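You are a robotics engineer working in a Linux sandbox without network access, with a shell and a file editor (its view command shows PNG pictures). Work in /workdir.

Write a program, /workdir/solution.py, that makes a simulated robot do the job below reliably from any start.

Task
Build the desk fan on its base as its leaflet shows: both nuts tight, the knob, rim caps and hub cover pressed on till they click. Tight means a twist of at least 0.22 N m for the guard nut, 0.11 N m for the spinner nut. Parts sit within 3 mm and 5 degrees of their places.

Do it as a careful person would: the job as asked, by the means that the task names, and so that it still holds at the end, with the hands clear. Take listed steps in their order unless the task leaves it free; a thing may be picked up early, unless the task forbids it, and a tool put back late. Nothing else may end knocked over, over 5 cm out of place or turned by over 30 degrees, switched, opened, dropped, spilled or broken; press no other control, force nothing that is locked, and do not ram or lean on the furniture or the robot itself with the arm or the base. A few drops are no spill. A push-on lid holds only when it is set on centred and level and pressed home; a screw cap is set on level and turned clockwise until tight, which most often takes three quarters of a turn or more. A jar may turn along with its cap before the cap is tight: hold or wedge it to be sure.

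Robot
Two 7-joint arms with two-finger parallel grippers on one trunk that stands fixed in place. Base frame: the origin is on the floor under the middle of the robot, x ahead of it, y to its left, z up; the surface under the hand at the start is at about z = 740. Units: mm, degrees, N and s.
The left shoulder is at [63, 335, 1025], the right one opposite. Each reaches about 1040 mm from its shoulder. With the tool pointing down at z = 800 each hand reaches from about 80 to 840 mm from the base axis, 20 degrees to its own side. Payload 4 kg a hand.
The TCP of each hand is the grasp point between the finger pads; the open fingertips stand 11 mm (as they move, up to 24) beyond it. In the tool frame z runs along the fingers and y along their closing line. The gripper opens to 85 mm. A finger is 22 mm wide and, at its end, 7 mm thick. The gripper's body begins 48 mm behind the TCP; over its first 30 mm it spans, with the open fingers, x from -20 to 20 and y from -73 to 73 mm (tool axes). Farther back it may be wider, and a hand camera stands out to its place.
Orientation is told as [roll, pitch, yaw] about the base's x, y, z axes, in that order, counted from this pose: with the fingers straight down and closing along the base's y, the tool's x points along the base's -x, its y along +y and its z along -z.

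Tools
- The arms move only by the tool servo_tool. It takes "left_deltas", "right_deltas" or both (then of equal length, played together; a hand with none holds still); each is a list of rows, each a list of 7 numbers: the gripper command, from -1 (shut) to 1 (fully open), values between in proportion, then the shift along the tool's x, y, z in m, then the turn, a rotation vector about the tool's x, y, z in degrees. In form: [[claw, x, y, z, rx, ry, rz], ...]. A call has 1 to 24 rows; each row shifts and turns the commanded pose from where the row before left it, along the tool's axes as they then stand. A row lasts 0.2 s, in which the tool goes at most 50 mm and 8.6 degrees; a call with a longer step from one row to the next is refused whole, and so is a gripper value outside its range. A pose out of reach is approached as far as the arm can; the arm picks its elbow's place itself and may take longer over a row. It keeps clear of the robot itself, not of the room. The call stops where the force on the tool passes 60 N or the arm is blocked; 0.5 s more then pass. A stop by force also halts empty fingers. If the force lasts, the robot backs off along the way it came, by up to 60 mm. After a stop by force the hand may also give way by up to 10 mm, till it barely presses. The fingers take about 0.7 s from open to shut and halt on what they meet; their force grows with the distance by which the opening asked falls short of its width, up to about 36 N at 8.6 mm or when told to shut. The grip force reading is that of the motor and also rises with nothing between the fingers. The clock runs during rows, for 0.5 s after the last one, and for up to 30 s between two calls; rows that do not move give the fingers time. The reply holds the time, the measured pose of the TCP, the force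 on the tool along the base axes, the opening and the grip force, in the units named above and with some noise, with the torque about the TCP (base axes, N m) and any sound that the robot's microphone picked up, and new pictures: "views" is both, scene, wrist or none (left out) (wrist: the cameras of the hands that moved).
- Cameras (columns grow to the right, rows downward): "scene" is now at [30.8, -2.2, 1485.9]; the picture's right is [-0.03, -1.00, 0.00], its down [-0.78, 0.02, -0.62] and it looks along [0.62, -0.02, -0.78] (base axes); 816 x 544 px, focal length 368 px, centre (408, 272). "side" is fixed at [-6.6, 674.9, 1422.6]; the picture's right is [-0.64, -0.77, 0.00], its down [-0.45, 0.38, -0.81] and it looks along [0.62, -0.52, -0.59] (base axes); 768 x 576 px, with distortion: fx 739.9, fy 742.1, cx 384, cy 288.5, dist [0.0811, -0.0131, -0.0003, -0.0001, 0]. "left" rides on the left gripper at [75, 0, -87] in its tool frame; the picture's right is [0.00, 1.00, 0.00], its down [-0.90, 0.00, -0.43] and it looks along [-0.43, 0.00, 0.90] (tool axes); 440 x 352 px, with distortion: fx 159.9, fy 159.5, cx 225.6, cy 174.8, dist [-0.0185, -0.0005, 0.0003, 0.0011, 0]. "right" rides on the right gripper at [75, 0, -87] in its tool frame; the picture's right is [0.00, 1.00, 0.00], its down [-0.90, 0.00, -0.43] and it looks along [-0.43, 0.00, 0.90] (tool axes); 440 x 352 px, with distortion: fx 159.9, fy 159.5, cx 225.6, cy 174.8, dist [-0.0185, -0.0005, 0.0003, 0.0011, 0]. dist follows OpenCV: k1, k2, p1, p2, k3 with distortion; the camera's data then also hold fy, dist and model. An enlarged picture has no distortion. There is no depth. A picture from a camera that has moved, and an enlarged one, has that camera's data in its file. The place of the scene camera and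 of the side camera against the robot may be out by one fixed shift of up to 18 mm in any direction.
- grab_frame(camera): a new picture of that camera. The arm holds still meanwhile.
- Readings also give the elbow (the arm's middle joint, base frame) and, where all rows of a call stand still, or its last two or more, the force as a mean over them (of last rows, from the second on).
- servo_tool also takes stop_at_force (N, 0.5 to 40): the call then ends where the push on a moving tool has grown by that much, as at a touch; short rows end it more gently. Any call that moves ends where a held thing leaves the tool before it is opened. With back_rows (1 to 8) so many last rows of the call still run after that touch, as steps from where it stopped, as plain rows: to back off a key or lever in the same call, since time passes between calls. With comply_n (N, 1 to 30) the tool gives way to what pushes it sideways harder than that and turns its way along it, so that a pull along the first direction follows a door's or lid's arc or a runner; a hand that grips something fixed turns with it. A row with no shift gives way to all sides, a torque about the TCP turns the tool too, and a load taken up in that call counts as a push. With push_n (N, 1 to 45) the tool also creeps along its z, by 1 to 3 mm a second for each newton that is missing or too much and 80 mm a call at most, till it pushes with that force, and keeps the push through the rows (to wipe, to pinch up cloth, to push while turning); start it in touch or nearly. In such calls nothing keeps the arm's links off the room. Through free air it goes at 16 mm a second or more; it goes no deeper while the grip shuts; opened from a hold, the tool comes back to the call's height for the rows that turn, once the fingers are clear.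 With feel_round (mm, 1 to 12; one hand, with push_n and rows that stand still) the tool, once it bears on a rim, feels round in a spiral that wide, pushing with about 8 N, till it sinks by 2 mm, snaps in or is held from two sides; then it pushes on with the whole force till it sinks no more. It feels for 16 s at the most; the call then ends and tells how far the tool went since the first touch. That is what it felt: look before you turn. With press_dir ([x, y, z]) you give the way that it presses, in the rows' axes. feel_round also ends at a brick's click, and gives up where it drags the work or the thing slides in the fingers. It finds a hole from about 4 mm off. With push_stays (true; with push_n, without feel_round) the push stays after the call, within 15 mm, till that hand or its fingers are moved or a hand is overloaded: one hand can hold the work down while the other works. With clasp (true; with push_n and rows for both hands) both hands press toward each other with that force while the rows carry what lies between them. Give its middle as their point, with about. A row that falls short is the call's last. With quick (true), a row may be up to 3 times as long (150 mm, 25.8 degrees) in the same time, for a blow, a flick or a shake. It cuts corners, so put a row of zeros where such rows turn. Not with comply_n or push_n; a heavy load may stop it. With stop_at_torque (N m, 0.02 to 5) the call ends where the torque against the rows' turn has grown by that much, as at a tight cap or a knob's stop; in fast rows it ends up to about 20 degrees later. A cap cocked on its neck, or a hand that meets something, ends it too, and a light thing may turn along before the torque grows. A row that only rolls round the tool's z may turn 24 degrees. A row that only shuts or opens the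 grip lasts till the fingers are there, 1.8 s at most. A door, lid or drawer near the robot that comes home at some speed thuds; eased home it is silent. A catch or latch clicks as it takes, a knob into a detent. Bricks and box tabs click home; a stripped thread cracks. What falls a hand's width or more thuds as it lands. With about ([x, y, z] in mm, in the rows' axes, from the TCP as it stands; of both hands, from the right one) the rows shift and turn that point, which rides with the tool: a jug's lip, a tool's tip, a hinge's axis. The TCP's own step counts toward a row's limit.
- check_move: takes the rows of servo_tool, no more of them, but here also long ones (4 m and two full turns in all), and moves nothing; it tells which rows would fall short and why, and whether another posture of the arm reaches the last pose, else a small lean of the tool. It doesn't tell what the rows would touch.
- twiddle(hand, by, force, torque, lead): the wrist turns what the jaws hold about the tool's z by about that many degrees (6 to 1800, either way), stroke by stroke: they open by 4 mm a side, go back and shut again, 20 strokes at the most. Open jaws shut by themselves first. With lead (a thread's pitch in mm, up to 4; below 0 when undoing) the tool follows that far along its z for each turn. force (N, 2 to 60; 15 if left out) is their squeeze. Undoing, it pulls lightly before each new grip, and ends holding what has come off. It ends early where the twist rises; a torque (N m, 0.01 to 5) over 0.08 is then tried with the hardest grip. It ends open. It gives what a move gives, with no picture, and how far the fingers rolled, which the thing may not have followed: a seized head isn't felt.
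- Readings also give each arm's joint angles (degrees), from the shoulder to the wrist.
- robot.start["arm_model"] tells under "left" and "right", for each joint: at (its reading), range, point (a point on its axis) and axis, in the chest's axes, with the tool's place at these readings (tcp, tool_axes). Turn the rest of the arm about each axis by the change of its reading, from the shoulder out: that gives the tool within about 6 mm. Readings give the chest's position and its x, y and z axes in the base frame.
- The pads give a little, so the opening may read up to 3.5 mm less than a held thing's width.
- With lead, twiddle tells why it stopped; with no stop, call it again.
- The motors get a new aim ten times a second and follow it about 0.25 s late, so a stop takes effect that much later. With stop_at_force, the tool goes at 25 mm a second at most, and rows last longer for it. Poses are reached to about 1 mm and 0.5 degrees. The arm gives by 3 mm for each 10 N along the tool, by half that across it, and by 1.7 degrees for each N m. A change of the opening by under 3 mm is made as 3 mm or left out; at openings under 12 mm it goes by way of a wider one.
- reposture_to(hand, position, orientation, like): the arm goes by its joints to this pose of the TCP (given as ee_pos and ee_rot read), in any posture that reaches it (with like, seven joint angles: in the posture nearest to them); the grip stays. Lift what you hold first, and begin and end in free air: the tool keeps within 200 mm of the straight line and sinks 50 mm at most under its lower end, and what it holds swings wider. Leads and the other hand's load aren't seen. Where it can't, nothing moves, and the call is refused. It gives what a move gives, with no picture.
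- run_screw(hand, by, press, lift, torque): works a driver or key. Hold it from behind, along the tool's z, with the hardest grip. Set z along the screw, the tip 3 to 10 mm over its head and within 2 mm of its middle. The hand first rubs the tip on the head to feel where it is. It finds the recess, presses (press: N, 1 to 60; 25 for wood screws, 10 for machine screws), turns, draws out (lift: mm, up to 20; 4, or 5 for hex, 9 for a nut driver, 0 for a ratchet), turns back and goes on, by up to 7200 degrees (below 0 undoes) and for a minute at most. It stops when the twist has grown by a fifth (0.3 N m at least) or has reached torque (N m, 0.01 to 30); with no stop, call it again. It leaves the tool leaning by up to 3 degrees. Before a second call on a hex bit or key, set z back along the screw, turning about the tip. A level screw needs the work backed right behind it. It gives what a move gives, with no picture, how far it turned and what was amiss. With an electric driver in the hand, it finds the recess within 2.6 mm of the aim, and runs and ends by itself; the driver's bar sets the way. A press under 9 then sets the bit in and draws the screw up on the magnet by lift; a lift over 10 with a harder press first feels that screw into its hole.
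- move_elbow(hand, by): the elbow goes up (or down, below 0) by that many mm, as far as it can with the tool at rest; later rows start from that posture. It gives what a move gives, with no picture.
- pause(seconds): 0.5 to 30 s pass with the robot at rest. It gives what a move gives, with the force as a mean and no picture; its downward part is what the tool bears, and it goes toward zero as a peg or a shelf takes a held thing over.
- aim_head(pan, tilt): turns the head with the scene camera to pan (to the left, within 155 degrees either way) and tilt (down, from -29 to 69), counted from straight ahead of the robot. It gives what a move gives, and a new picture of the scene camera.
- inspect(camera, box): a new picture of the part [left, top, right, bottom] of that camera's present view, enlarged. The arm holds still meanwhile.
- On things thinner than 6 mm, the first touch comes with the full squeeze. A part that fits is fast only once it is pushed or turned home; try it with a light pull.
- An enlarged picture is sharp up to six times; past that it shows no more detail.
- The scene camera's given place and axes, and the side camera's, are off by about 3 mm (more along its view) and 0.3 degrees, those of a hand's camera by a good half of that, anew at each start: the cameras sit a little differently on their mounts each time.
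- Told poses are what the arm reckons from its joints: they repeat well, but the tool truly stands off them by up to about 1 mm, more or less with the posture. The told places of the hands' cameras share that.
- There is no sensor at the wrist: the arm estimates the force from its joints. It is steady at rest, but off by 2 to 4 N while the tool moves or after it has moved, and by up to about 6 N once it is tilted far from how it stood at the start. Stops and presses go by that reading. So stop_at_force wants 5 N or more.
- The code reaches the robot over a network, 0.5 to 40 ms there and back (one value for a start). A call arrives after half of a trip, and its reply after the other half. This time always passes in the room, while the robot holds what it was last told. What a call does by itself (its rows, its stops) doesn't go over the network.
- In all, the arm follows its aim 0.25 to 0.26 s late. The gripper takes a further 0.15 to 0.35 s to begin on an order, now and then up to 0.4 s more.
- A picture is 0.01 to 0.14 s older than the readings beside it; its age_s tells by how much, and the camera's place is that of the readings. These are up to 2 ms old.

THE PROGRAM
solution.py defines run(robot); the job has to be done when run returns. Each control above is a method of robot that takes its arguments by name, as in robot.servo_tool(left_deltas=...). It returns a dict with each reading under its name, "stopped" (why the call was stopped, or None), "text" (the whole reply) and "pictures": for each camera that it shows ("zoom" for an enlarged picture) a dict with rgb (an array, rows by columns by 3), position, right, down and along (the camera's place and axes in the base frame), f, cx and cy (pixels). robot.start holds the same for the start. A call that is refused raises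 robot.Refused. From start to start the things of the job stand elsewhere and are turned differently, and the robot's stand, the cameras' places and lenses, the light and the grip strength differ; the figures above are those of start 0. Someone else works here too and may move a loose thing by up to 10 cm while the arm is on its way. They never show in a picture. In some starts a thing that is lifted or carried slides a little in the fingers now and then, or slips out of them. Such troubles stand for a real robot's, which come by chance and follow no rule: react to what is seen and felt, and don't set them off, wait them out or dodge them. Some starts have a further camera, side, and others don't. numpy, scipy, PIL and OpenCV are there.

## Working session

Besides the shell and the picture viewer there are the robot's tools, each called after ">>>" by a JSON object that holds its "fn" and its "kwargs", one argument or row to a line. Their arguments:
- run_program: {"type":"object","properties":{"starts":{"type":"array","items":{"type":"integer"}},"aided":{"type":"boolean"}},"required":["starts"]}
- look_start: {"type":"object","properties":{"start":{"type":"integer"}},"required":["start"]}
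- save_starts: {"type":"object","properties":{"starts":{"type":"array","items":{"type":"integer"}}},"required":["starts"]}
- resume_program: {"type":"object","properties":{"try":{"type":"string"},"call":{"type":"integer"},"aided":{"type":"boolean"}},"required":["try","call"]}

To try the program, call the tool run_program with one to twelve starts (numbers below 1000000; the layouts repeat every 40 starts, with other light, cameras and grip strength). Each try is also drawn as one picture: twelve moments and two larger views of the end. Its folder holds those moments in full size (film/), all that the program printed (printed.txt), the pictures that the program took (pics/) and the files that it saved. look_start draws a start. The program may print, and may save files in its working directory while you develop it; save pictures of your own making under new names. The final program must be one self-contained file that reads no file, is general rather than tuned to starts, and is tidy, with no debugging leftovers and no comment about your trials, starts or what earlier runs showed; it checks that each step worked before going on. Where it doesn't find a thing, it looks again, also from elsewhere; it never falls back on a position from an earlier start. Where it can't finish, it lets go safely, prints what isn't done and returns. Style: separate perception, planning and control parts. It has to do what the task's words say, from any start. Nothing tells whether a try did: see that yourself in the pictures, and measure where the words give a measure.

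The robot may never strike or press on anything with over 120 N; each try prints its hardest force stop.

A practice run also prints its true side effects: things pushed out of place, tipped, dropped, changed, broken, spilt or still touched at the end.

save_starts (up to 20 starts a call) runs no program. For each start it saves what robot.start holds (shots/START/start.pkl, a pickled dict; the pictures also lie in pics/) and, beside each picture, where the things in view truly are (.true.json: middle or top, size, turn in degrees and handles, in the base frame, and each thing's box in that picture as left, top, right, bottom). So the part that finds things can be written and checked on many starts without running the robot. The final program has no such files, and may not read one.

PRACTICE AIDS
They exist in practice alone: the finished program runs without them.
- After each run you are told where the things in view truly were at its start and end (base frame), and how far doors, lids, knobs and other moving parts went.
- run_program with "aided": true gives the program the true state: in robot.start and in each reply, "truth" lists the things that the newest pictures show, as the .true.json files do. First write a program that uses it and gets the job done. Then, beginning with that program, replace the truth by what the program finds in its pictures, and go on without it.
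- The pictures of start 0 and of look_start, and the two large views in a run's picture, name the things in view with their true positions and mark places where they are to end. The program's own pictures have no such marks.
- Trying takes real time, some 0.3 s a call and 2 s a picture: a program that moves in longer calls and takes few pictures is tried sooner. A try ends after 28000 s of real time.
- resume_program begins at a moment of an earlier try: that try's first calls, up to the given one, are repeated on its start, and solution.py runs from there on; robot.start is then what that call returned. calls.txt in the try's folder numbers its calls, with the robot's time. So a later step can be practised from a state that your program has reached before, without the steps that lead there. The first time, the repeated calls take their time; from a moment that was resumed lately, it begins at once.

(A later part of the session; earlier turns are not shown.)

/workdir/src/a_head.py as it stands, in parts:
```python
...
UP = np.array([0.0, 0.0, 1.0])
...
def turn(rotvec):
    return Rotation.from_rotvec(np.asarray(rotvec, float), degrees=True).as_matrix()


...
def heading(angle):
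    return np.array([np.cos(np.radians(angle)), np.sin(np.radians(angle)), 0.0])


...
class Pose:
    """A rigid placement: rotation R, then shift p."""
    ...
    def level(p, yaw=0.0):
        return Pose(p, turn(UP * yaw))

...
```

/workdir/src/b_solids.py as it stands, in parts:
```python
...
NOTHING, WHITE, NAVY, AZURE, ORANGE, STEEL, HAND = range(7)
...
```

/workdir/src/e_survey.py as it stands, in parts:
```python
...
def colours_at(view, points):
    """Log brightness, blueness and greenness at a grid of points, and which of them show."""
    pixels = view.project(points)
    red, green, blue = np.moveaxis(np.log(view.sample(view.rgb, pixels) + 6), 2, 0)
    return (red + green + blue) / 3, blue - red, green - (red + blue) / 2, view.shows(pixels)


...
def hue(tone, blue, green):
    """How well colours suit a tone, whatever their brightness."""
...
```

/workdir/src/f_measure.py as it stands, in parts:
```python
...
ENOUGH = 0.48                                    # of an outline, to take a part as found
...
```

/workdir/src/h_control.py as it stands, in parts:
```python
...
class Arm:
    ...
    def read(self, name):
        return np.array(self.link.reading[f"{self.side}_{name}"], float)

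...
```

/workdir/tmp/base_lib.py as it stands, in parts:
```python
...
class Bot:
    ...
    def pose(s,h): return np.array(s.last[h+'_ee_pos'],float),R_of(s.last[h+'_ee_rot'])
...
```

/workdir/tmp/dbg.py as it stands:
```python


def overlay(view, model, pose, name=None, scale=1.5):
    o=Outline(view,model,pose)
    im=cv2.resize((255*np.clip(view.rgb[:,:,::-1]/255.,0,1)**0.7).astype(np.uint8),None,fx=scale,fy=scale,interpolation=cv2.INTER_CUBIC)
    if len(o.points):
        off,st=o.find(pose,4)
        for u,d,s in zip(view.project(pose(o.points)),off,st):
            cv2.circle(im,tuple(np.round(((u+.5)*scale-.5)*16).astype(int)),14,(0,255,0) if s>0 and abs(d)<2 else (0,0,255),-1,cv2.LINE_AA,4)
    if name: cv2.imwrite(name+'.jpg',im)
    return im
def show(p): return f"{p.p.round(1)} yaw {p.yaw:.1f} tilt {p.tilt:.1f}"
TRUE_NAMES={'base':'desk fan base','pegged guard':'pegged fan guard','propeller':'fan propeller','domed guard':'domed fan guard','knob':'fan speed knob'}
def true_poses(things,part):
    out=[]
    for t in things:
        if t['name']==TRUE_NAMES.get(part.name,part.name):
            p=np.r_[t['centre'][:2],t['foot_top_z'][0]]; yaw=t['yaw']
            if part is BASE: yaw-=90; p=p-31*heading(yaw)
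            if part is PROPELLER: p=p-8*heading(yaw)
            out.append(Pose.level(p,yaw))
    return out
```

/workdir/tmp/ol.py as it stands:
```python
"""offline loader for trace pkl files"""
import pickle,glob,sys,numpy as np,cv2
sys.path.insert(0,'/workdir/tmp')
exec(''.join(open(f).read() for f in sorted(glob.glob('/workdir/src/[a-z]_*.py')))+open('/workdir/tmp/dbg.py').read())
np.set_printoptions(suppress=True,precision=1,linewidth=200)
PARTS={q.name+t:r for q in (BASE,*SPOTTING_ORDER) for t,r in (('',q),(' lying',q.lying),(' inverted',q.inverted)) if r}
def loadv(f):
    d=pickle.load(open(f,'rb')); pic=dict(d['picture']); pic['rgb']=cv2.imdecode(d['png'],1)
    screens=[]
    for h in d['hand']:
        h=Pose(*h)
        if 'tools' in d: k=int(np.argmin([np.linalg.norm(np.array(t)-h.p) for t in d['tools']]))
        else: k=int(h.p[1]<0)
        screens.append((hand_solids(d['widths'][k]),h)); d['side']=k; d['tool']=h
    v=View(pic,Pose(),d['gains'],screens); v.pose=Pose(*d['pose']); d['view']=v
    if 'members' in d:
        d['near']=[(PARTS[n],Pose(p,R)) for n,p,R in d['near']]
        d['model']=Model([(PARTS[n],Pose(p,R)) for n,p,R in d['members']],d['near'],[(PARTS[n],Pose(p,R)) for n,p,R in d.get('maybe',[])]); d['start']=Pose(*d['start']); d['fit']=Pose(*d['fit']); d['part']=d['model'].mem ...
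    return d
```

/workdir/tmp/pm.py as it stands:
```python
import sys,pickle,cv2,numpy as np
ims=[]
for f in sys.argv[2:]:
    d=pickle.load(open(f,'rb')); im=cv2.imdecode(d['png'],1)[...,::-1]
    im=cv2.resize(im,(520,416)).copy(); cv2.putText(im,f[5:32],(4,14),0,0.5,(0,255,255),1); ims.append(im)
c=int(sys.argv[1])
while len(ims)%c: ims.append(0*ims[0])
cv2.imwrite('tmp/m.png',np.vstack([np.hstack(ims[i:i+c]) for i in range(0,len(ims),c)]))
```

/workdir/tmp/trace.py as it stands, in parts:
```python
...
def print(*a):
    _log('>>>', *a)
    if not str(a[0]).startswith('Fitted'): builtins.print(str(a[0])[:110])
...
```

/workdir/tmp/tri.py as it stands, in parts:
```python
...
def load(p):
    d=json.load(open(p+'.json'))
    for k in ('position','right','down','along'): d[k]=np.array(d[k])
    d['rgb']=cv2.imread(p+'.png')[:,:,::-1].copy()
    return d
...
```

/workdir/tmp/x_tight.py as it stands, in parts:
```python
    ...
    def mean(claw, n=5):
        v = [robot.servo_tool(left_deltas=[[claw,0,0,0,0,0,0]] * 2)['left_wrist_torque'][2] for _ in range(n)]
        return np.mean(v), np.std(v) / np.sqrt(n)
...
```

```bash
cd /workdir; sed -n '/drop 5/,$p' runs/058_start33/trace.txt | grep -v "STATE\|loose \[" | cut -c1-200 | head -120; python3 tmp/pm.py 3 runs/058_start33/o{089,106,119}_*.pkl runs/055_start0/o0{56,81}_*.pkl runs/055_start18/o039*.pkl
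```

```text
[ 474.9 #303] >>> drop 5 propeller: rel [ 21. 214.  13.] tilt 0
[ 474.9 #303] survey
[ 475.9 #306]    o070_locate_base [490.  -46.6 739.9] yaw -176.1 tilt 0.1 s 0.36 moved [-2.8  5.8  0. ] err [-1.   8.9 -0.1] yaw 4.9 cpu 0.2
[ 475.9 #307]    o071_locate_base [489.2 -45.7 739.9] yaw -175.8 tilt 0.1 s 0.60 moved [-3.6  6.6  0. ] err [-1.8  9.8 -0.1] yaw 5.2 cpu 0.9
[ 475.9 #307]    true  [('fan prope', [470.0, -266.0, 753.0], 0)]
[ 482.2 #309]    (move repeated) right [489.2 -45.7 985. ] [ 0.6 -0.3 -0.6] [ 18.  33. -26.  76.  14.  74. -11.]
[ 482.2 #310]    o072_locate_base [494.1 -46.3 739.9] yaw -179.2 tilt 0.1 s 0.66 moved [ 4.9 -0.5 -0. ] err [ 3.1  9.3 -0.1] yaw 1.8 cpu 0.2
[ 483.4 #312]    o073_locate_base [494.1 -46.2 739.9] yaw -179.2 tilt 0.1 s 0.63 moved [-0.  0. -0.] err [ 3.1  9.3 -0.1] yaw 1.8 cpu 0.2
[ 483.4 #312]    o074_locate_seated_propeller [494.  -45.7 859. ] yaw -179.2 tilt 0.0 s 0.00 moved [-0.   0.5 -2. ] err [ 17.1 216.3 119. ] cpu 0.0
[ 483.4 #312] take right propeller 
[ 485.5 #314]    o075_locate_loose_propeller [ 480.4 -259.4  740. ] yaw 5.9 tilt 0.0 s 0.99 moved [10.4  0.6 -0. ] err [ 3.5  2.6 -0. ] cpu 0.0
[ 489.1 #316]    o076_locate_loose_propeller [ 480.7 -260.   740. ] yaw 4.5 tilt 0.0 s 0.97 moved [ 0.3 -0.6 -0. ] err [ 3.8  2.  -0. ] cpu 0.0
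[ 493.8 #318]    lowered right touch False at [ 0.3 -0.  -0.5] F [ 2.  -2.  -1.9] foot 
[ 495.6 #319]    gripped [ 481.1 -260.3  778.6] [   0.1    0.2 -174.1] w 37.7 wrist -17 grasp [-0.5 -0.  38.6]
[ 497.6 #320] put_on right propeller
[ 501.0 #323]    o077_locate_base [493.5 -49.3 739.9] yaw -179.3 tilt 0.1 s 0.73 moved [-0.6 -3.  -0. ] err [ 2.5  6.3 -0.1] yaw 1.7 cpu 0.2
[ 501.0 #324]    o078_locate_held_propeller [ 519.  -145.6  946.4] yaw -150.0 tilt 0.3 s 0.78 moved [-0.2  1.6  0. ] err [2.4 2.9 1.4] TRUETILT 1 cpu 0.0
[ 501.0 #324]       free [0.5 0.8 1.1] tilt 1.1 s 0.82
[ 505.9 #327]    servo_tool right touch  | p [494.  -50.6 935.6] F [ 1.2 -0.3 -0.4] w 37.7
[ 507.2 #328]    servo_tool right touch  | p [494.  -50.6 935.6] F [1.9 1.5 0.1] w 37.7
[ 507.2 #328]    lowered right touch True at [ 0.2  0.1 39. ] F [1.9 1.5 0.1] foot [493.5 -49.2 157. ]
[ 512.8 #329]    servo_tool right stopped in row 2 (right hand): it sank and bears again, or is held from two sides; the com  | p [493.5 -53.  901.9] F [ 2.8 -0.6  0.2] w 37.7
[ 512.8 #329]    FELT ROUND right foot [492.9 -51.8 123.3] [ 2.8 -0.6  0.2] ['the right tool went since the first touch: [-0.2, -2.4, -33.8]', 'stopped in row 2 (right hand): it sank and bears again, 
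[ 514.0 #330]    servo_tool right touch  | p [493.5 -53.  901.9] F [ 2.1 -1.   0.8] w 37.7
[ 514.0 #330]    lowered right touch True at [0.  0.  5.3] F [ 2.1 -1.   0.8] foot [492.9 -51.8 123.3]
[ 518.0 #334]    o079_locate_base [494.1 -46.8 739.9] yaw -179.0 tilt 0.1 s 0.63 moved [0.7 2.5 0. ] err [ 3.1  8.8 -0.1] yaw 2.0 cpu 0.2
[ 518.0 #334]    o080_locate_seated_propeller [492.6 -52.3 860.9] yaw -179.0 tilt 0.0 s 0.84 moved [-1.6 -5.6 -0.1] err [ 2.   2.1 -2.1] cpu 0.0
[ 518.0 #334] >>> Trouble the propeller is not on its seat
[ 518.0 #334] free_hands
[ 522.8 #337] survey
[ 523.8 #340]    o081_locate_base [489.7 -47.9 739.9] yaw -174.8 tilt 0.1 s 0.36 moved [-4.4 -1.2 -0. ] err [-1.3  7.6 -0.1] yaw 6.2 cpu 0.2
[ 523.8 #341]    o082_locate_base [489.9 -46.6 739.9] yaw -175.7 tilt 0.1 s 0.53 moved [-4.2  0.2 -0. ] err [-1.1  8.9 -0.1] yaw 5.3 cpu 0.8
[ 523.8 #341]    true  [('fan prope', [486.0, -61.0, 876.0], 0)]
[ 529.2 #343]    o083_locate_base [494.  -46.6 739.9] yaw -179.2 tilt 0.1 s 0.61 moved [4.1 0.  0. ] err [ 3.   9.  -0.1] yaw 1.8 cpu 0.2
[ 530.4 #345]    o084_locate_base [494.  -46.3 739.9] yaw -179.3 tilt 0.1 s 0.59 moved [ 0.   0.3 -0. ] err [ 3.   9.2 -0.1] yaw 1.7 cpu 0.2
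[ 530.4 #345]    o085_locate_seated_propeller [492.3 -52.5 860.6] yaw -179.3 tilt 0.0 s 0.82 moved [-1.7 -6.2 -0.4] err [ 1.7  2.  -2.4] cpu 0.0
[ 530.4 #345] search 
[ 532.1 #348]    o086_locate_loose_propeller [ 448. -134.  740.] yaw 0.0 tilt 0.0 s 0.00 moved [0. 0. 0.] err [ -42.6  -79.6 -123. ] cpu 0.5
[ 532.1 #349]    o087_locate_loose_propeller [456. -22. 740.] yaw 0.0 tilt 0.0 s 0.00 moved [0. 0. 0.] err [ -34.6   32.4 -123. ] cpu 0.4
[ 532.1 #350]    o088_locate_loose_propeller [484. -76. 740.] yaw 0.0 tilt 0.0 s 0.00 moved [0. 0. 0.] err [  -6.6  -21.6 -123. ] cpu 0.4
[ 532.1 #351]    o089_locate_loose_propeller [479.8 -61.6 867.3] yaw -0.0 tilt 40.2 s 0.92 moved [-14.2 -11.6   6.4] err [-10.8  -7.1   4.3] cpu 1.3
[ 532.1 #351]    look_for ('propeller', array([479.8, -61.6, 867.3]))
[ 532.1 #351] take right propeller 
[ 536.7 #353]    o090_locate_loose_propeller [492.6 -50.1 863.9] yaw 0.8 tilt 3.0 s 0.81 moved [12.8 11.5 -3.3] err [2.  4.4 0.9] cpu 1.3
[ 542.5 #356]    o091_locate_loose_propeller [490.2 -54.7 859.4] yaw 0.4 tilt 2.6 s 0.97 moved [-2.4 -4.6 -4.5] err [-0.4 -0.2 -3.6] cpu 1.4
[ 547.4 #358]    lowered right touch False at [-0.2 -0.  -0.3] F [ 1.5 -0.8 -0.6] foot 
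[ 549.2 #359]    gripped [490.4 -55.5 898. ] [ -0.1   0.  -69.3] w 37.7 wrist 55 grasp [ 0.9  0.  38.6]
[ 551.0 #360] set_down right
[ 562.5 #364]    servo_tool right touch  | p [ 438.  -260.   775.2] F [ 1.8 -2.   1.1] w 37.7
[ 562.5 #364]    lowered right touch True at [0.5 0.5 2.7] F [ 1.8 -2.   1.1] foot [ 440.6 -259.5   -3.3]
[ 565.1 #366]    set down as propeller [ 440. -260.  740.] [   0.     2.7 -169. ] [ -1.  30. -15. 119.  15.  31. -14.]
[ 565.1 #366] take right propeller 
[ 566.7 #368]    o092_locate_loose_propeller [ 441.7 -258.7  740. ] yaw -167.6 tilt 0.0 s 1.00 moved [ 1.7  1.3 -0. ] err [ 2.9  1.7 -0. ] cpu 0.0
[ 570.2 #370]    o093_locate_loose_propeller [ 442.1 -258.2  740. ] yaw -167.3 tilt 0.0 s 0.93 moved [ 0.4  0.6 -0. ] err [ 3.3  2.3 -0. ] cpu 0.0
[ 574.9 #372]    lowered right touch False at [-0.  -0.1  0.1] F [-0.1 -0.4  0.2] foot 
[ 576.7 #373]    gripped [ 442.  -258.3  778.7] [   0.1    0.2 -167.9] w 37.7 wrist -14 grasp [-0.  -0.  38.7]
[ 578.7 #374] put_on right propeller
[ 582.0 #377]    o094_locate_base [493.4 -48.8 739.9] yaw -179.0 tilt 0.1 s 0.76 moved [-0.6 -2.5 -0. ] err [ 2.4  6.7 -0.1] yaw 2.0 cpu 0.2
[ 582.0 #378]    o095_locate_held_propeller [ 518.7 -145.8  946.2] yaw -148.9 tilt 0.3 s 0.90 moved [-0.6  1.2  0. ] err [2.4 3.4 1.2] TRUETILT 1 cpu 0.0
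[ 582.0 #378]       free [-0.6 -0.1 -0.6] tilt 0.8 s 0.92
[ 586.8 #381]    servo_tool right touch  | p [494.1 -49.9 935.8] F [1.  0.6 0.2] w 37.7
[ 588.1 #382]    servo_tool right touch  | p [494.1 -50.  935.8] F [2.  0.8 0.9] w 37.7
[ 588.1 #382]    lowered right touch True at [ 0.2  0.  39.1] F [2.  0.8 0.9] foot [493.7 -48.8 157.1]
[ 594.0 #383]    servo_tool right stopped in row 2 (right hand): it sank and bears again, or is held from two sides; the com  | p [493.6 -53.6 902. ] F [-0.2 -1.5 -0.8] w 37.7
[ 594.0 #383]    FELT ROUND right foot [493.1 -52.7 123.3] [-0.2 -1.5 -0.8] ['the right tool went since the first touch: [-0.4, -3.4, -33.7]', 'stopped in row 2 (right hand): it sank and bears again, 
[ 595.3 #384]    servo_tool right touch  | p [494.  -53.5 902. ] F [ 1.2 -1.3 -0.3] w 37.7
[ 595.3 #384]    lowered right touch True at [0.4 0.1 5.3] F [ 1.2 -1.3 -0.3] foot [493.5 -52.6 123.3]
[ 599.2 #388]    o096_locate_base [494.  -46.3 739.9] yaw -179.1 tilt 0.1 s 0.60 moved [ 0.6  2.6 -0. ] err [ 3.   9.3 -0.1] yaw 1.9 cpu 0.2
[ 599.2 #388]    o097_locate_seated_propeller [493.1 -52.  861.3] yaw -179.1 tilt 0.0 s 0.94 moved [-0.9 -5.7  0.3] err [ 1.8  3.3 -1.7] cpu 0.0
[ 599.2 #388] >>> Trouble the propeller is not on its seat
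[ 599.2 #388] free_hands
[ 604.0 #391] survey
[ 605.1 #394]    o098_locate_base [489.4 -47.6 739.9] yaw -174.9 tilt 0.1 s 0.36 moved [-4.6 -1.3 -0. ] err [-1.6  7.9 -0.1] yaw 6.1 cpu 0.2
[ 605.1 #395]    o099_locate_base [489.9 -46.2 739.9] yaw -175.8 tilt 0.1 s 0.57 moved [-4.1  0.1  0. ] err [-1.1  9.4 -0.1] yaw 5.2 cpu 0.8
[ 605.1 #395]    true  [('fan prope', [484.0, -52.0, 876.0], 0)]
[ 610.2 #397]    o100_locate_base [494.2 -47.1 739.9] yaw -179.2 tilt 0.1 s 0.62 moved [ 4.3 -0.9  0. ] err [ 3.2  8.4 -0.1] yaw 1.8 cpu 0.2
[ 611.4 #399]    o101_locate_base [493.9 -46.3 739.9] yaw -179.2 tilt 0.1 s 0.59 moved [-0.3  0.8  0. ] err [ 2.9  9.2 -0.1] yaw 1.8 cpu 0.2
[ 611.4 #399]    o102_locate_seated_propeller [495.  -47.4 859.6] yaw -179.2 tilt 0.0 s 0.29 moved [ 1.2 -1.1 -1.4] err [ 3.7  7.9 -3.4] cpu 0.0
[ 611.4 #399] search 
[ 613.1 #402]    o103_locate_loose_propeller [398. -76. 740.] yaw 0.0 tilt 0.0 s 0.00 moved [0. 0. 0.] err [ -93.3  -20.7 -123. ] cpu 0.5
[ 613.1 #403]    o104_locate_loose_propeller [ 448. -130.  740.] yaw 0.0 tilt 0.0 s 0.00 moved [0. 0. 0.] err [ -43.3  -74.7 -123. ] cpu 0.4
[ 613.1 #404]    o105_locate_loose_propeller [428. -24. 740.] yaw 0.0 tilt 0.0 s 0.00 moved [0. 0. 0.] err [ -63.3   31.3 -123. ] cpu 0.4
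[ 613.1 #405]    o106_locate_loose_propeller [480.1 -62.3 865.1] yaw -1.7 tilt 39.4 s 0.97 moved [-11.9 -10.3   7.5] err [-11.2  -7.1   2.1] cpu 1.2
[ 613.1 #405]    look_for ('propeller', array([480.1, -62.3, 865.1]))
[ 613.1 #405] take right propeller 
[ 618.0 #407]    o107_locate_loose_propeller [480.6 -62.6 865.9] yaw -10.8 tilt 40.5 s 0.92 moved [ 0.6 -0.3  0.8] err [-10.7  -7.3   2.9] cpu 1.3
[ 621.2 #409]    o108_locate_loose_propeller [480.6 -62.6 865.9] yaw -10.8 tilt 40.5 s 0.00 moved [0. 0. 0.] err [-10.7  -7.3   2.9] cpu 1.4
[ 621.2 #409] >>> Trouble the propeller is not where it was
[ 621.2 #409] free_hands
[ 628.5 #413] survey
[ 629.5 #416]    o109_locate_base [490.5 -47.8 739.9] yaw -175.3 tilt 0.1 s 0.33 moved [-3.3 -1.5  0. ] err [-0.5  7.7 -0.1] yaw 5.7 cpu 0.2
[ 629.5 #417]    o110_locate_base [489.9 -46.2 739.9] yaw -175.8 tilt 0.1 s 0.56 moved [-4.   0.1  0. ] err [-1.1  9.4 -0.1] yaw 5.2 cpu 0.9
[ 629.5 #417]    true  [('fan prope', [484.0, -52.0, 876.0], 0)]
[ 635.6 #419]    o111_locate_base [494.1 -46.4 739.9] yaw -179.2 tilt 0.1 s 0.58 moved [ 4.3 -0.2 -0. ] err [ 3.1  9.2 -0.1] yaw 1.8 cpu 0.2
[ 637.5 #421]    o112_locate_base [493.9 -46.6 739.9] yaw -179.3 tilt 0.1 s 0.61 moved [-0.2 -0.2 -0. ] err [ 2.9  9.  -0.1] yaw 1.7 cpu 0.2
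[ 637.5 #421]    o113_locate_seated_propeller [492.7 -52.8 861.5] yaw -179.3 tilt 0.0 s 0.95 moved [-1.2 -6.2  0.5] err [ 1.4  2.4 -1.5] cpu 0.0
[ 637.5 #421] search 
[ 638.8 #424]    o114_locate_loose_propeller [400. -76. 740.] yaw 0.0 tilt 0.0 s 0.00 moved [0. 0. 0.] err [ -91.3  -20.7 -123. ] cpu 0.4
[ 638.8 #425]    o115_locate_loose_propeller [ 448. -130.  740.] yaw 0.0 tilt 0.0 s 0.00 moved [0. 0. 0.] err [ -43.3  -74.7 -123. ] cpu 0.4
[ 638.8 #426]    o116_locate_loose_propeller [534. -18. 740.] yaw 0.0 tilt 0.0 s 0.00 moved [0. 0. 0.] err [  42.7   37.3 -123. ] cpu 0.4
[ 638.8 #427]    o117_locate_loose_propeller [480.3 -62.8 865.2] yaw -9.0 tilt 41.0 s 0.94 moved [-11.7 -10.8   7.7] err [-11.   -7.6   2.2] cpu 1.2
[ 638.8 #427]    look_for ('propeller', array([480.3, -62.8, 865.2]))
[ 638.8 #427] take right propeller 
[ 643.6 #429]    o118_locate_loose_propeller [491.5 -52.6 860.5] yaw -9.3 tilt 2.5 s 0.83 moved [11.2 10.2 -4.7] err [ 0.2  2.6 -2.5] cpu 1.2
[ 648.5 #432]    o119_locate_loose_propeller [499.8 -57.8 869.9] yaw -6.6 tilt 17.1 s 0.81 moved [ 8.3 -5.2  9.4] err [ 8.4 -2.5  6.9] cpu 1.3
[ 652.6 #434]    lowered right touch False at [ 0.4 -0.  -0.5] F [3.8 0.1 0.3] foot 
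[ 654.1 #435]    gripped [499.7 -54.7 909.4] [  -0.4    0.3 -169. ] w 37.7 wrist -32 grasp [-0.7  0.  39.5]
[ 655.8 #436] set_down right
[ 665.0 #440]    servo_tool right touch  | p [ 446.5 -258.   784.4] F [ 0.8 -1.  -0.3] w 37.7
[ 665.0 #440]    lowered right touch True at [-0.8  0.6 11.6] F [ 0.8 -1.  -0.3] foot [ 439.2 -259.3    5.6]
[ 667.6 #442]    set down as propeller [ 440. -260.  740.] [  -0.2   -9.8 -169. ] [ -1.  36. -17. 104.  12.  52. -11.]
[ 667.6 #442] take right propeller 
[ 669.2 #444]    o120_locate_loose_propeller [ 436.4 -258.1  740. ] yaw -164.6 tilt 0.0 s 1.00 moved [-3.6  1.9 -0. ] err [ 3.3  2.4 -0. ] cpu 0.0
[ 672.6 #446]    o121_locate_loose_propeller [ 436.8 -258.1  740. ] yaw -164.3 tilt 0.0 s 0.93 moved [ 0.4  0.  -0. ] err [ 3.7  2.4 -0. ] cpu 0.0
[ 677.4 #448]    lowered right touch False at [-0.4 -0.1 -0.1] F [0.3 2.6 1.3] foot 
[ 679.0 #449]    gripped [ 436.5 -258.3  778.8] [   0.1    0.1 -164.6] w 37.1 wrist -11 grasp [ 0.3 -0.  38.8]
[ 680.9 #450] put_on right propeller
[ 684.1 #453]    o122_locate_base [493.4 -48.9 739.9] yaw -179.2 tilt 0.1 s 0.76 moved [-0.5 -2.3 -0. ] err [ 2.4  6.6 -0.1] yaw 1.8 cpu 0.2
[ 684.1 #454]    o123_locate_held_propeller [ 516.8 -147.5  945.2] yaw -142.3 tilt 0.1 s 0.88 moved [-2.4  0.1  0. ] err [ 1.   1.5 -2.8] cpu 0.0
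[ 684.1 #454]       free [1.4 0.9 2.2] tilt 0.3 s 0.88
```

View /workdir/tmp/m.png

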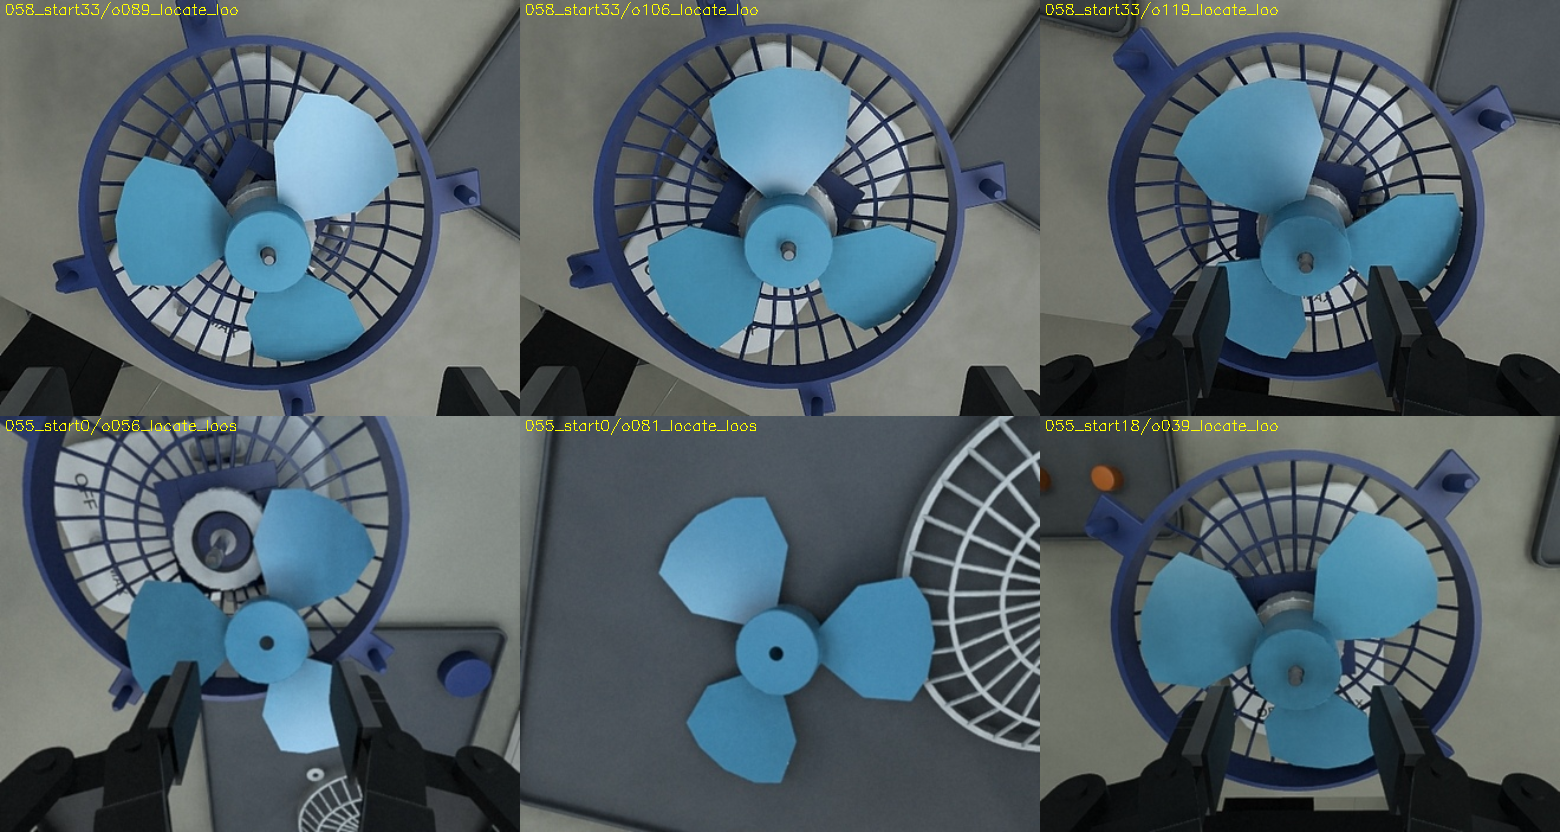

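```bash
cd /workdir; cat > tmp/b3.py <<'E'
exec(open('tmp/ol.py').read())
import time
BLADE = np.array([(x, y, 0.21 * y) for x, y in ((23, -13.6), (37, -26.6), (61.7, -29), (70, -10),
                                                (70, 10), (61.7, 29), (37, 26.6), (23, 13.6))])
edge, middle = np.linspace(BLADE[:-1], BLADE[1:], 4).reshape(-1, 3), BLADE.mean(0)
yaws = np.arange(0, 360, 2)
bands=[np.array([Pose.level((0,0,0), yaw)(middle + scale * (edge - middle)) for yaw in yaws]) for scale in (0.93, 1.07)]
def match_blades(view, pose):
    inside, outside = (hue(AZURE, *colours_at(view, pose(b))[1:3]) for b in bands)
    match = (inside - outside).mean(1).reshape(3, -1).mean(0)
    return match.max(), yaws[match.argmax()]
def best(view,pose):
    out=[]
    for inv,z in ((0,8.2),(1,17.8)):
        fits=[]
        for lean in [np.zeros(3)]+[heading(d)*a for a in (6,12,18) for d in range(0,360,30)]:
            p=pose@Pose(UP*26,turn(lean))@Pose(-UP*26)
            fits.append((match_blades(view,p@Pose(UP*z))[0],p.tilt))
        out.append((round(float(fits[0][0]),2),round(float(max(fits)[0]),2),round(max(fits)[1])))
    return out
rows=[]
for f in sorted(glob.glob('runs/0[2345]*/o*_locate_loose_propeller.pkl')):
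    d=pickle.load(open(f,'rb'))
    t=[u for u in (d.get('truth') or []) if 'prop' in u['name']]
    if d['support']>ENOUGH and not ('start123' in f or '054_start0' in f):
        d=loadv(f); t0=time.time()
        rows.append((f[5:22],t[0]['tilt'] if t else -1,round(d['fit'].tilt),round(d['fit'].p[2]),round(d['support'],2),*best(d['view'],d['fit'])))
print(time.time()-t0,len(rows))
lev=[r for r in rows if r[1]<=0 and r[2]==0]
print('level: as given', np.percentile([r[5][0] for r in lev],[0,2,5,25,50]).round(2).tolist(), 'gain of any other', np.percentile([max(r[5][1],r[6][1])-r[5][0] for r in lev],[50,90,97,99,100]).round(2).tolist())
for r in sorted(lev,key=lambda r:r[5][0]-max(r[5][1],r[6][1]))[:10]: print(r)
print('others'); [print(r) for r in rows if r not in lev]
E
time python3 tmp/b3.py
```

```text
0.05318617820739746 233
level: as given [0.39, 0.63, 0.77, 0.82, 0.88] gain of any other [0.0, 0.0, 0.0, 0.38, 0.43]
('058_start33/o055_', -1, 0, 740, 0.97, (0.39, 0.54, 6), (0.82, 0.82, 0))
('051_start260/o034', -1, 0, 740, 1.0, (0.41, 0.82, 6), (0.31, 0.5, 12))
('051_start260/o035', -1, 0, 740, 0.88, (0.4, 0.77, 6), (0.25, 0.45, 18))
('058_start33/o054_', -1, 0, 740, 0.99, (0.56, 0.81, 6), (0.9, 0.9, 0))
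('033_start16/o047_', 0, 0, 744, 1.0, (0.97, 0.97, 0), (0.5, 0.71, 6))
('033_start16/o048_', 0, 0, 744, 1.0, (0.79, 0.79, 0), (0.37, 0.51, 6))
('033_start21/o065_', 0, 0, 744, 1.0, (0.98, 0.98, 0), (0.5, 0.68, 6))
('033_start21/o066_', 0, 0, 744, 1.0, (0.85, 0.85, 0), (0.37, 0.49, 6))
('033_start22/o032_', 0, 0, 744, 1.0, (0.9, 0.9, 0), (0.52, 0.74, 6))
('033_start22/o033_', 0, 0, 744, 1.0, (0.77, 0.77, 0), (0.34, 0.52, 6))
others
('033_start24/o034_', 1, 0, 740, 0.99, (0.8, 0.8, 0), (0.37, 0.55, 12))
('033_start24/o035_', 1, 0, 740, 1.0, (0.87, 0.87, 0), (0.3, 0.47, 12))
('043_start155/o032', 6, 0, 740, 1.0, (0.57, 0.92, 6), (0.38, 0.61, 12))
('043_start155/o033', 6, 0, 740, 0.95, (0.45, 0.8, 6), (0.28, 0.53, 12))
('045_start162/o032', 7, 0, 740, 1.0, (0.38, 0.82, 6), (0.25, 0.48, 12))
('045_start162/o033', 7, 0, 740, 0.9, (0.37, 0.77, 6), (0.21, 0.41, 18))
('046_start184/o034', 1, 0, 740, 1.0, (0.87, 0.87, 0), (0.41, 0.62, 6))
('046_start184/o035', 1, 0, 740, 1.0, (0.9, 0.9, 0), (0.32, 0.48, 12))
('046_start189/o042', 7, 0, 740, 1.0, (0.45, 0.89, 6), (0.31, 0.57, 18))
('046_start189/o043', 7, 0, 740, 0.95, (0.41, 0.88, 6), (0.23, 0.42, 18))
('046_start190/o034', 7, 0, 740, 1.0, (0.46, 0.9, 6), (0.29, 0.5, 12))
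('046_start190/o035', 7, 0, 740, 0.89, (0.37, 0.81, 6), (0.21, 0.35, 12))
('046_start195/o034', 6, 0, 740, 1.0, (0.53, 0.94, 6), (0.37, 0.62, 12))
('046_start195/o035', 6, 0, 740, 1.0, (0.42, 0.8, 6), (0.28, 0.53, 12))
('055_start0/o045_l', 15, 22, 770, 0.64, (0.04, 0.17, 29), (0.04, 0.14, 34))
('055_start0/o054_l', 15, 11, 859, 0.85, (0.43, 0.69, 12), (0.28, 0.61, 16))
('055_start0/o055_l', 15, 18, 862, 1.0, (0.68, 0.79, 13), (0.46, 0.57, 18))
('055_start0/o056_l', 15, 20, 863, 0.94, (0.41, 0.65, 14), (0.39, 0.43, 18))
('055_start0/o078_l', 14, 15, 879, 1.0, (0.83, 0.83, 15), (0.49, 0.61, 17))
('055_start0/o079_l', 14, 14, 878, 0.85, (0.69, 0.69, 14), (0.23, 0.37, 24))
('055_start0/o080_l', 14, 14, 879, 0.76, (0.67, 0.67, 14), (0.21, 0.35, 14))
('055_start0/o081_l', 11, 0, 744, 1.0, (0.33, 0.79, 12), (0.35, 0.69, 12))
('055_start0/o082_l', 11, 0, 744, 0.82, (0.31, 0.6, 12), (0.33, 0.55, 12))
('055_start18/o037_', 0, 2, 860, 0.94, (0.79, 0.79, 2), (0.44, 0.6, 5))
('055_start18/o038_', 0, 1, 860, 1.0, (0.78, 0.78, 1), (0.45, 0.61, 6))
('055_start18/o039_', 0, 7, 869, 0.83, (0.29, 0.51, 5), (0.36, 0.36, 7))
('055_start20/o025_', 7, 0, 740, 0.95, (0.39, 0.84, 6), (0.31, 0.52, 12))
('055_start20/o026_', 7, 0, 740, 0.85, (0.42, 0.81, 6), (0.24, 0.44, 18))
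('058_start11/o031_', 180, 0, 744, 1.0, (0.59, 0.7, 6), (0.91, 0.91, 0))
('058_start11/o032_', 180, 0, 744, 1.0, (0.41, 0.5, 6), (0.84, 0.84, 0))
('058_start11/o033_', 180, 0, 740, 1.0, (0.63, 0.84, 6), (0.91, 0.91, 0))
('058_start11/o034_', 180, 0, 740, 1.0, (0.37, 0.58, 6), (0.95, 0.95, 0))
('058_start11/o039_', 3, 0, 744, 1.0, (0.76, 0.76, 0), (0.6, 0.74, 6))
('058_start11/o040_', 3, 0, 744, 1.0, (0.65, 0.65, 0), (0.41, 0.52, 6))
('058_start11/o048_', 180, 0, 744, 0.95, (0.48, 0.71, 6), (0.88, 0.88, 0))
('058_start11/o049_', 180, 0, 744, 0.9, (0.35, 0.53, 6), (0.77, 0.77, 0))
('058_start11/o050_', 180, 0, 740, 1.0, (0.63, 0.88, 6), (0.96, 0.96, 0))
('058_start11/o051_', 180, 0, 740, 1.0, (0.35, 0.62, 6), (0.89, 0.89, 0))
('058_start11/o059_', 180, 0, 740, 1.0, (0.65, 0.89, 6), (0.93, 0.93, 0))
('058_start11/o060_', 180, 0, 740, 1.0, (0.38, 0.62, 6), (0.88, 0.88, 0))
('058_start33/o037_', 9, 11, 868, 1.0, (0.78, 0.78, 11), (0.3, 0.48, 15))
('058_start33/o038_', 9, 10, 870, 0.96, (0.89, 0.89, 10), (0.32, 0.48, 15))
('058_start33/o039_', 9, 10, 870, 0.77, (0.8, 0.8, 10), (0.26, 0.35, 14))
('058_start33/o046_', 6, 0, 740, 1.0, (0.5, 0.9, 6), (0.36, 0.61, 12))
('058_start33/o047_', 6, 0, 740, 0.76, (0.38, 0.7, 6), (0.29, 0.39, 12))
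('058_start33/o056_', 180, 0, 740, 0.96, (0.51, 0.83, 6), (0.85, 0.85, 0))
('058_start33/o057_', 180, 0, 740, 0.97, (0.36, 0.53, 12), (0.79, 0.79, 0))
('058_start33/o062_', 180, 0, 740, 0.99, (0.55, 0.86, 6), (0.93, 0.93, 0))
('058_start33/o063_', 180, 0, 740, 0.92, (0.33, 0.52, 6), (0.76, 0.76, 0))
('058_start33/o068_', 180, 0, 740, 1.0, (0.54, 0.85, 6), (0.92, 0.92, 0))
('058_start33/o069_', 180, 0, 740, 0.99, (0.33, 0.54, 6), (0.81, 0.81, 0))
('058_start33/o089_', 0, 40, 867, 0.92, (0.12, 0.23, 22), (0.16, 0.29, 22))
('058_start33/o090_', 0, 3, 864, 0.81, (0.67, 0.67, 3), (0.25, 0.48, 12))
('058_start33/o091_', 0, 3, 859, 0.97, (0.65, 0.66, 3), (0.24, 0.38, 5))
('058_start33/o106_', 0, 39, 865, 0.97, (0.13, 0.2, 21), (0.12, 0.23, 21))
('058_start33/o107_', 0, 40, 866, 0.92, (0.1, 0.2, 30), (0.13, 0.25, 23))
('058_start33/o117_', 0, 41, 865, 0.94, (0.1, 0.2, 29), (0.12, 0.25, 24))
('058_start33/o118_', 0, 3, 860, 0.83, (0.81, 0.81, 3), (0.42, 0.54, 6))
('058_start33/o119_', 0, 17, 870, 0.81, (0.32, 0.42, 5), (0.3, 0.34, 16))
('058_start6/o031_l', 180, 0, 740, 1.0, (0.62, 0.8, 6), (0.87, 0.87, 0))
('058_start6/o032_l', 180, 0, 740, 1.0, (0.35, 0.57, 6), (0.88, 0.88, 0))
real	0m14.287s
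user	0m14.374s
sys	0m0.079s
```

```bash
cd /workdir; for s in 6 11 33; do echo == $s; grep -A9 "locate_loose_propeller.*TRUETILT 180" runs/058_start$s/trace.txt | grep "lowered\|gripped\|Trouble\|locate_held" | cut -c1-170; done; cat tmp/ed.py; cat mk.sh
```

```text
== 6
[ 229.8 #144]    lowered right touch True at [0.5 0.6 3.2] F [ 0.1 -0.8  2.4] foot 
[ 232.5 #146]    gripped [ 428.1 -216.2  783.4] [  -0.2   -0.1 -167. ] w 37.1 wrist -2 grasp [-0.4  0.  43.4]
[ 237.6 #151]    o034_locate_held_propeller [ 511.9 -102.2  941. ] yaw -144.1 tilt 0.4 s 0.63 moved [0.  1.3 0. ] err [-1.3  1.1  7. ] TRUETILT 175 cpu 0.0
== 11
[ 232.1 #142]    lowered right touch True at [0.3 0.3 3.6] F [-0.7 -1.1  3.6] foot 
[ 234.6 #144]    gripped [ 505.2 -157.1  787.9] [   0.     0.1 -159.8] w 37.2 wrist -17 grasp [-0.5 -0.  43.9]
[ 247.4 #149]    lowered right touch True at [0.1 0.3 6.3] F [-0.8 -2.2  1.7] foot [ 360.  -159.7    0.3]
[ 260.1 #157]    lowered right touch True at [0.9 0.5 3.6] F [-0.2 -2.8  2.5] foot 
[ 262.1 #159]    gripped [ 361.6 -159.7  783.9] [   0.     0.1 -149.3] w 36.9 wrist -20 grasp [-1.  -0.  43.9]
[ 269.1 #162] >>> Trouble the right arm was stopped: emulated
[ 378.0 #231]    lowered right touch True at [-0.6 -0.7  2.7] F [-2.4 -2.3  3.5] foot 
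[ 380.2 #233]    gripped [ 516.9 -108.7  787.6] [  0.3   0.1 100.5] w 38.0 wrist -90 grasp [-0.2 -0.  43.6]
[ 395.1 #238]    lowered right touch True at [ 0.5 -0.3  6.6] F [ 1.  -0.6  0. ] foot [ 360.8 -160.2    0.6]
[ 407.4 #246]    lowered right touch False at [-0.8 -0.2  0.1] F [0.7 0.8 2.7] foot 
[ 410.5 #248] >>> Trouble the fingers did not get the propeller
[ 443.9 #271]    lowered right touch False at [0.4 0.3 3. ] F [-1.3 -1.1  7.3] foot 
[ 445.9 #272]    gripped [ 358.4 -159.4  782.9] [   0.5    0.  -131. ] w 38.0 wrist 16 grasp [-1.3 -0.  42.9]
[ 451.3 #277]    o062_locate_held_propeller [527.2 -63.  941.8] yaw -135.7 tilt 0.3 s 0.76 moved [-0.3 -0.3 -0. ] err [ 0.3 -0.9  3.8] TRUETILT 176 cpu 0.0
[ 454.7 #278] >>> Trouble the right arm was stopped: emulated
== 33
[ 373.1 #238]    lowered right touch False at [0.4 0.3 1.6] F [ 1.3 -1.   2.9] foot 
[ 374.6 #239]    gripped [ 442.4 -257.9  782.4] [  -0.2    0.3 -165.6] w 38.0 wrist -12 grasp [-2.   0.  42.4]
[ 380.4 #241] >>> Trouble the right arm was stopped: emulated
[ 427.6 #272]    lowered right touch True at [ 0.5  0.4 23.4] F [ 0.  -2.3 -0.6] foot 
[ 428.6 #273] >>> Trouble the fingers met something on their way to the propeller
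[ 457.5 #291]    lowered right touch True at [-0.1 -1.9  6.4] F [ 0.1 -1.8  1.3] foot 
[ 459.7 #293]    gripped [ 411.  -175.3  786.1] [-0.1 -0.4 70.2] w 36.8 wrist -134 grasp [-1.3 -0.  46.1]
def sub(p, a, b):
    s = open(p).read(); assert s.count(a) == 1, (p, a[:60], s.count(a)); open(p, 'w').write(s.replace(a, b))
def between(p, a, b, new):
    s = open(p).read(); assert s.count(a) == 1, (p, a, s.count(a)); i = s.index(a); j = s.index(b, i + 1) if b else len(s); open(p, 'w').write(s[:i] + new + s[j:])
A, B, C, D, E, F, G, H, Z = ('/workdir/src/' + n + '.py' for n in 'a_head b_solids c_parts d_fit e_survey f_measure g_plan h_control z_job'.split())
#!/bin/bash
# mk.sh [extra files]: concatenates the sources into solution.py; with extra files also the debug helpers
cd /workdir; if [ -n "$1" ]; then cat src/[a-z]_*.py tmp/dbg.py "$@" > solution.py; else cat src/[a-z]_*.py > solution.py; fi
python3 -m py_compile solution.py
```

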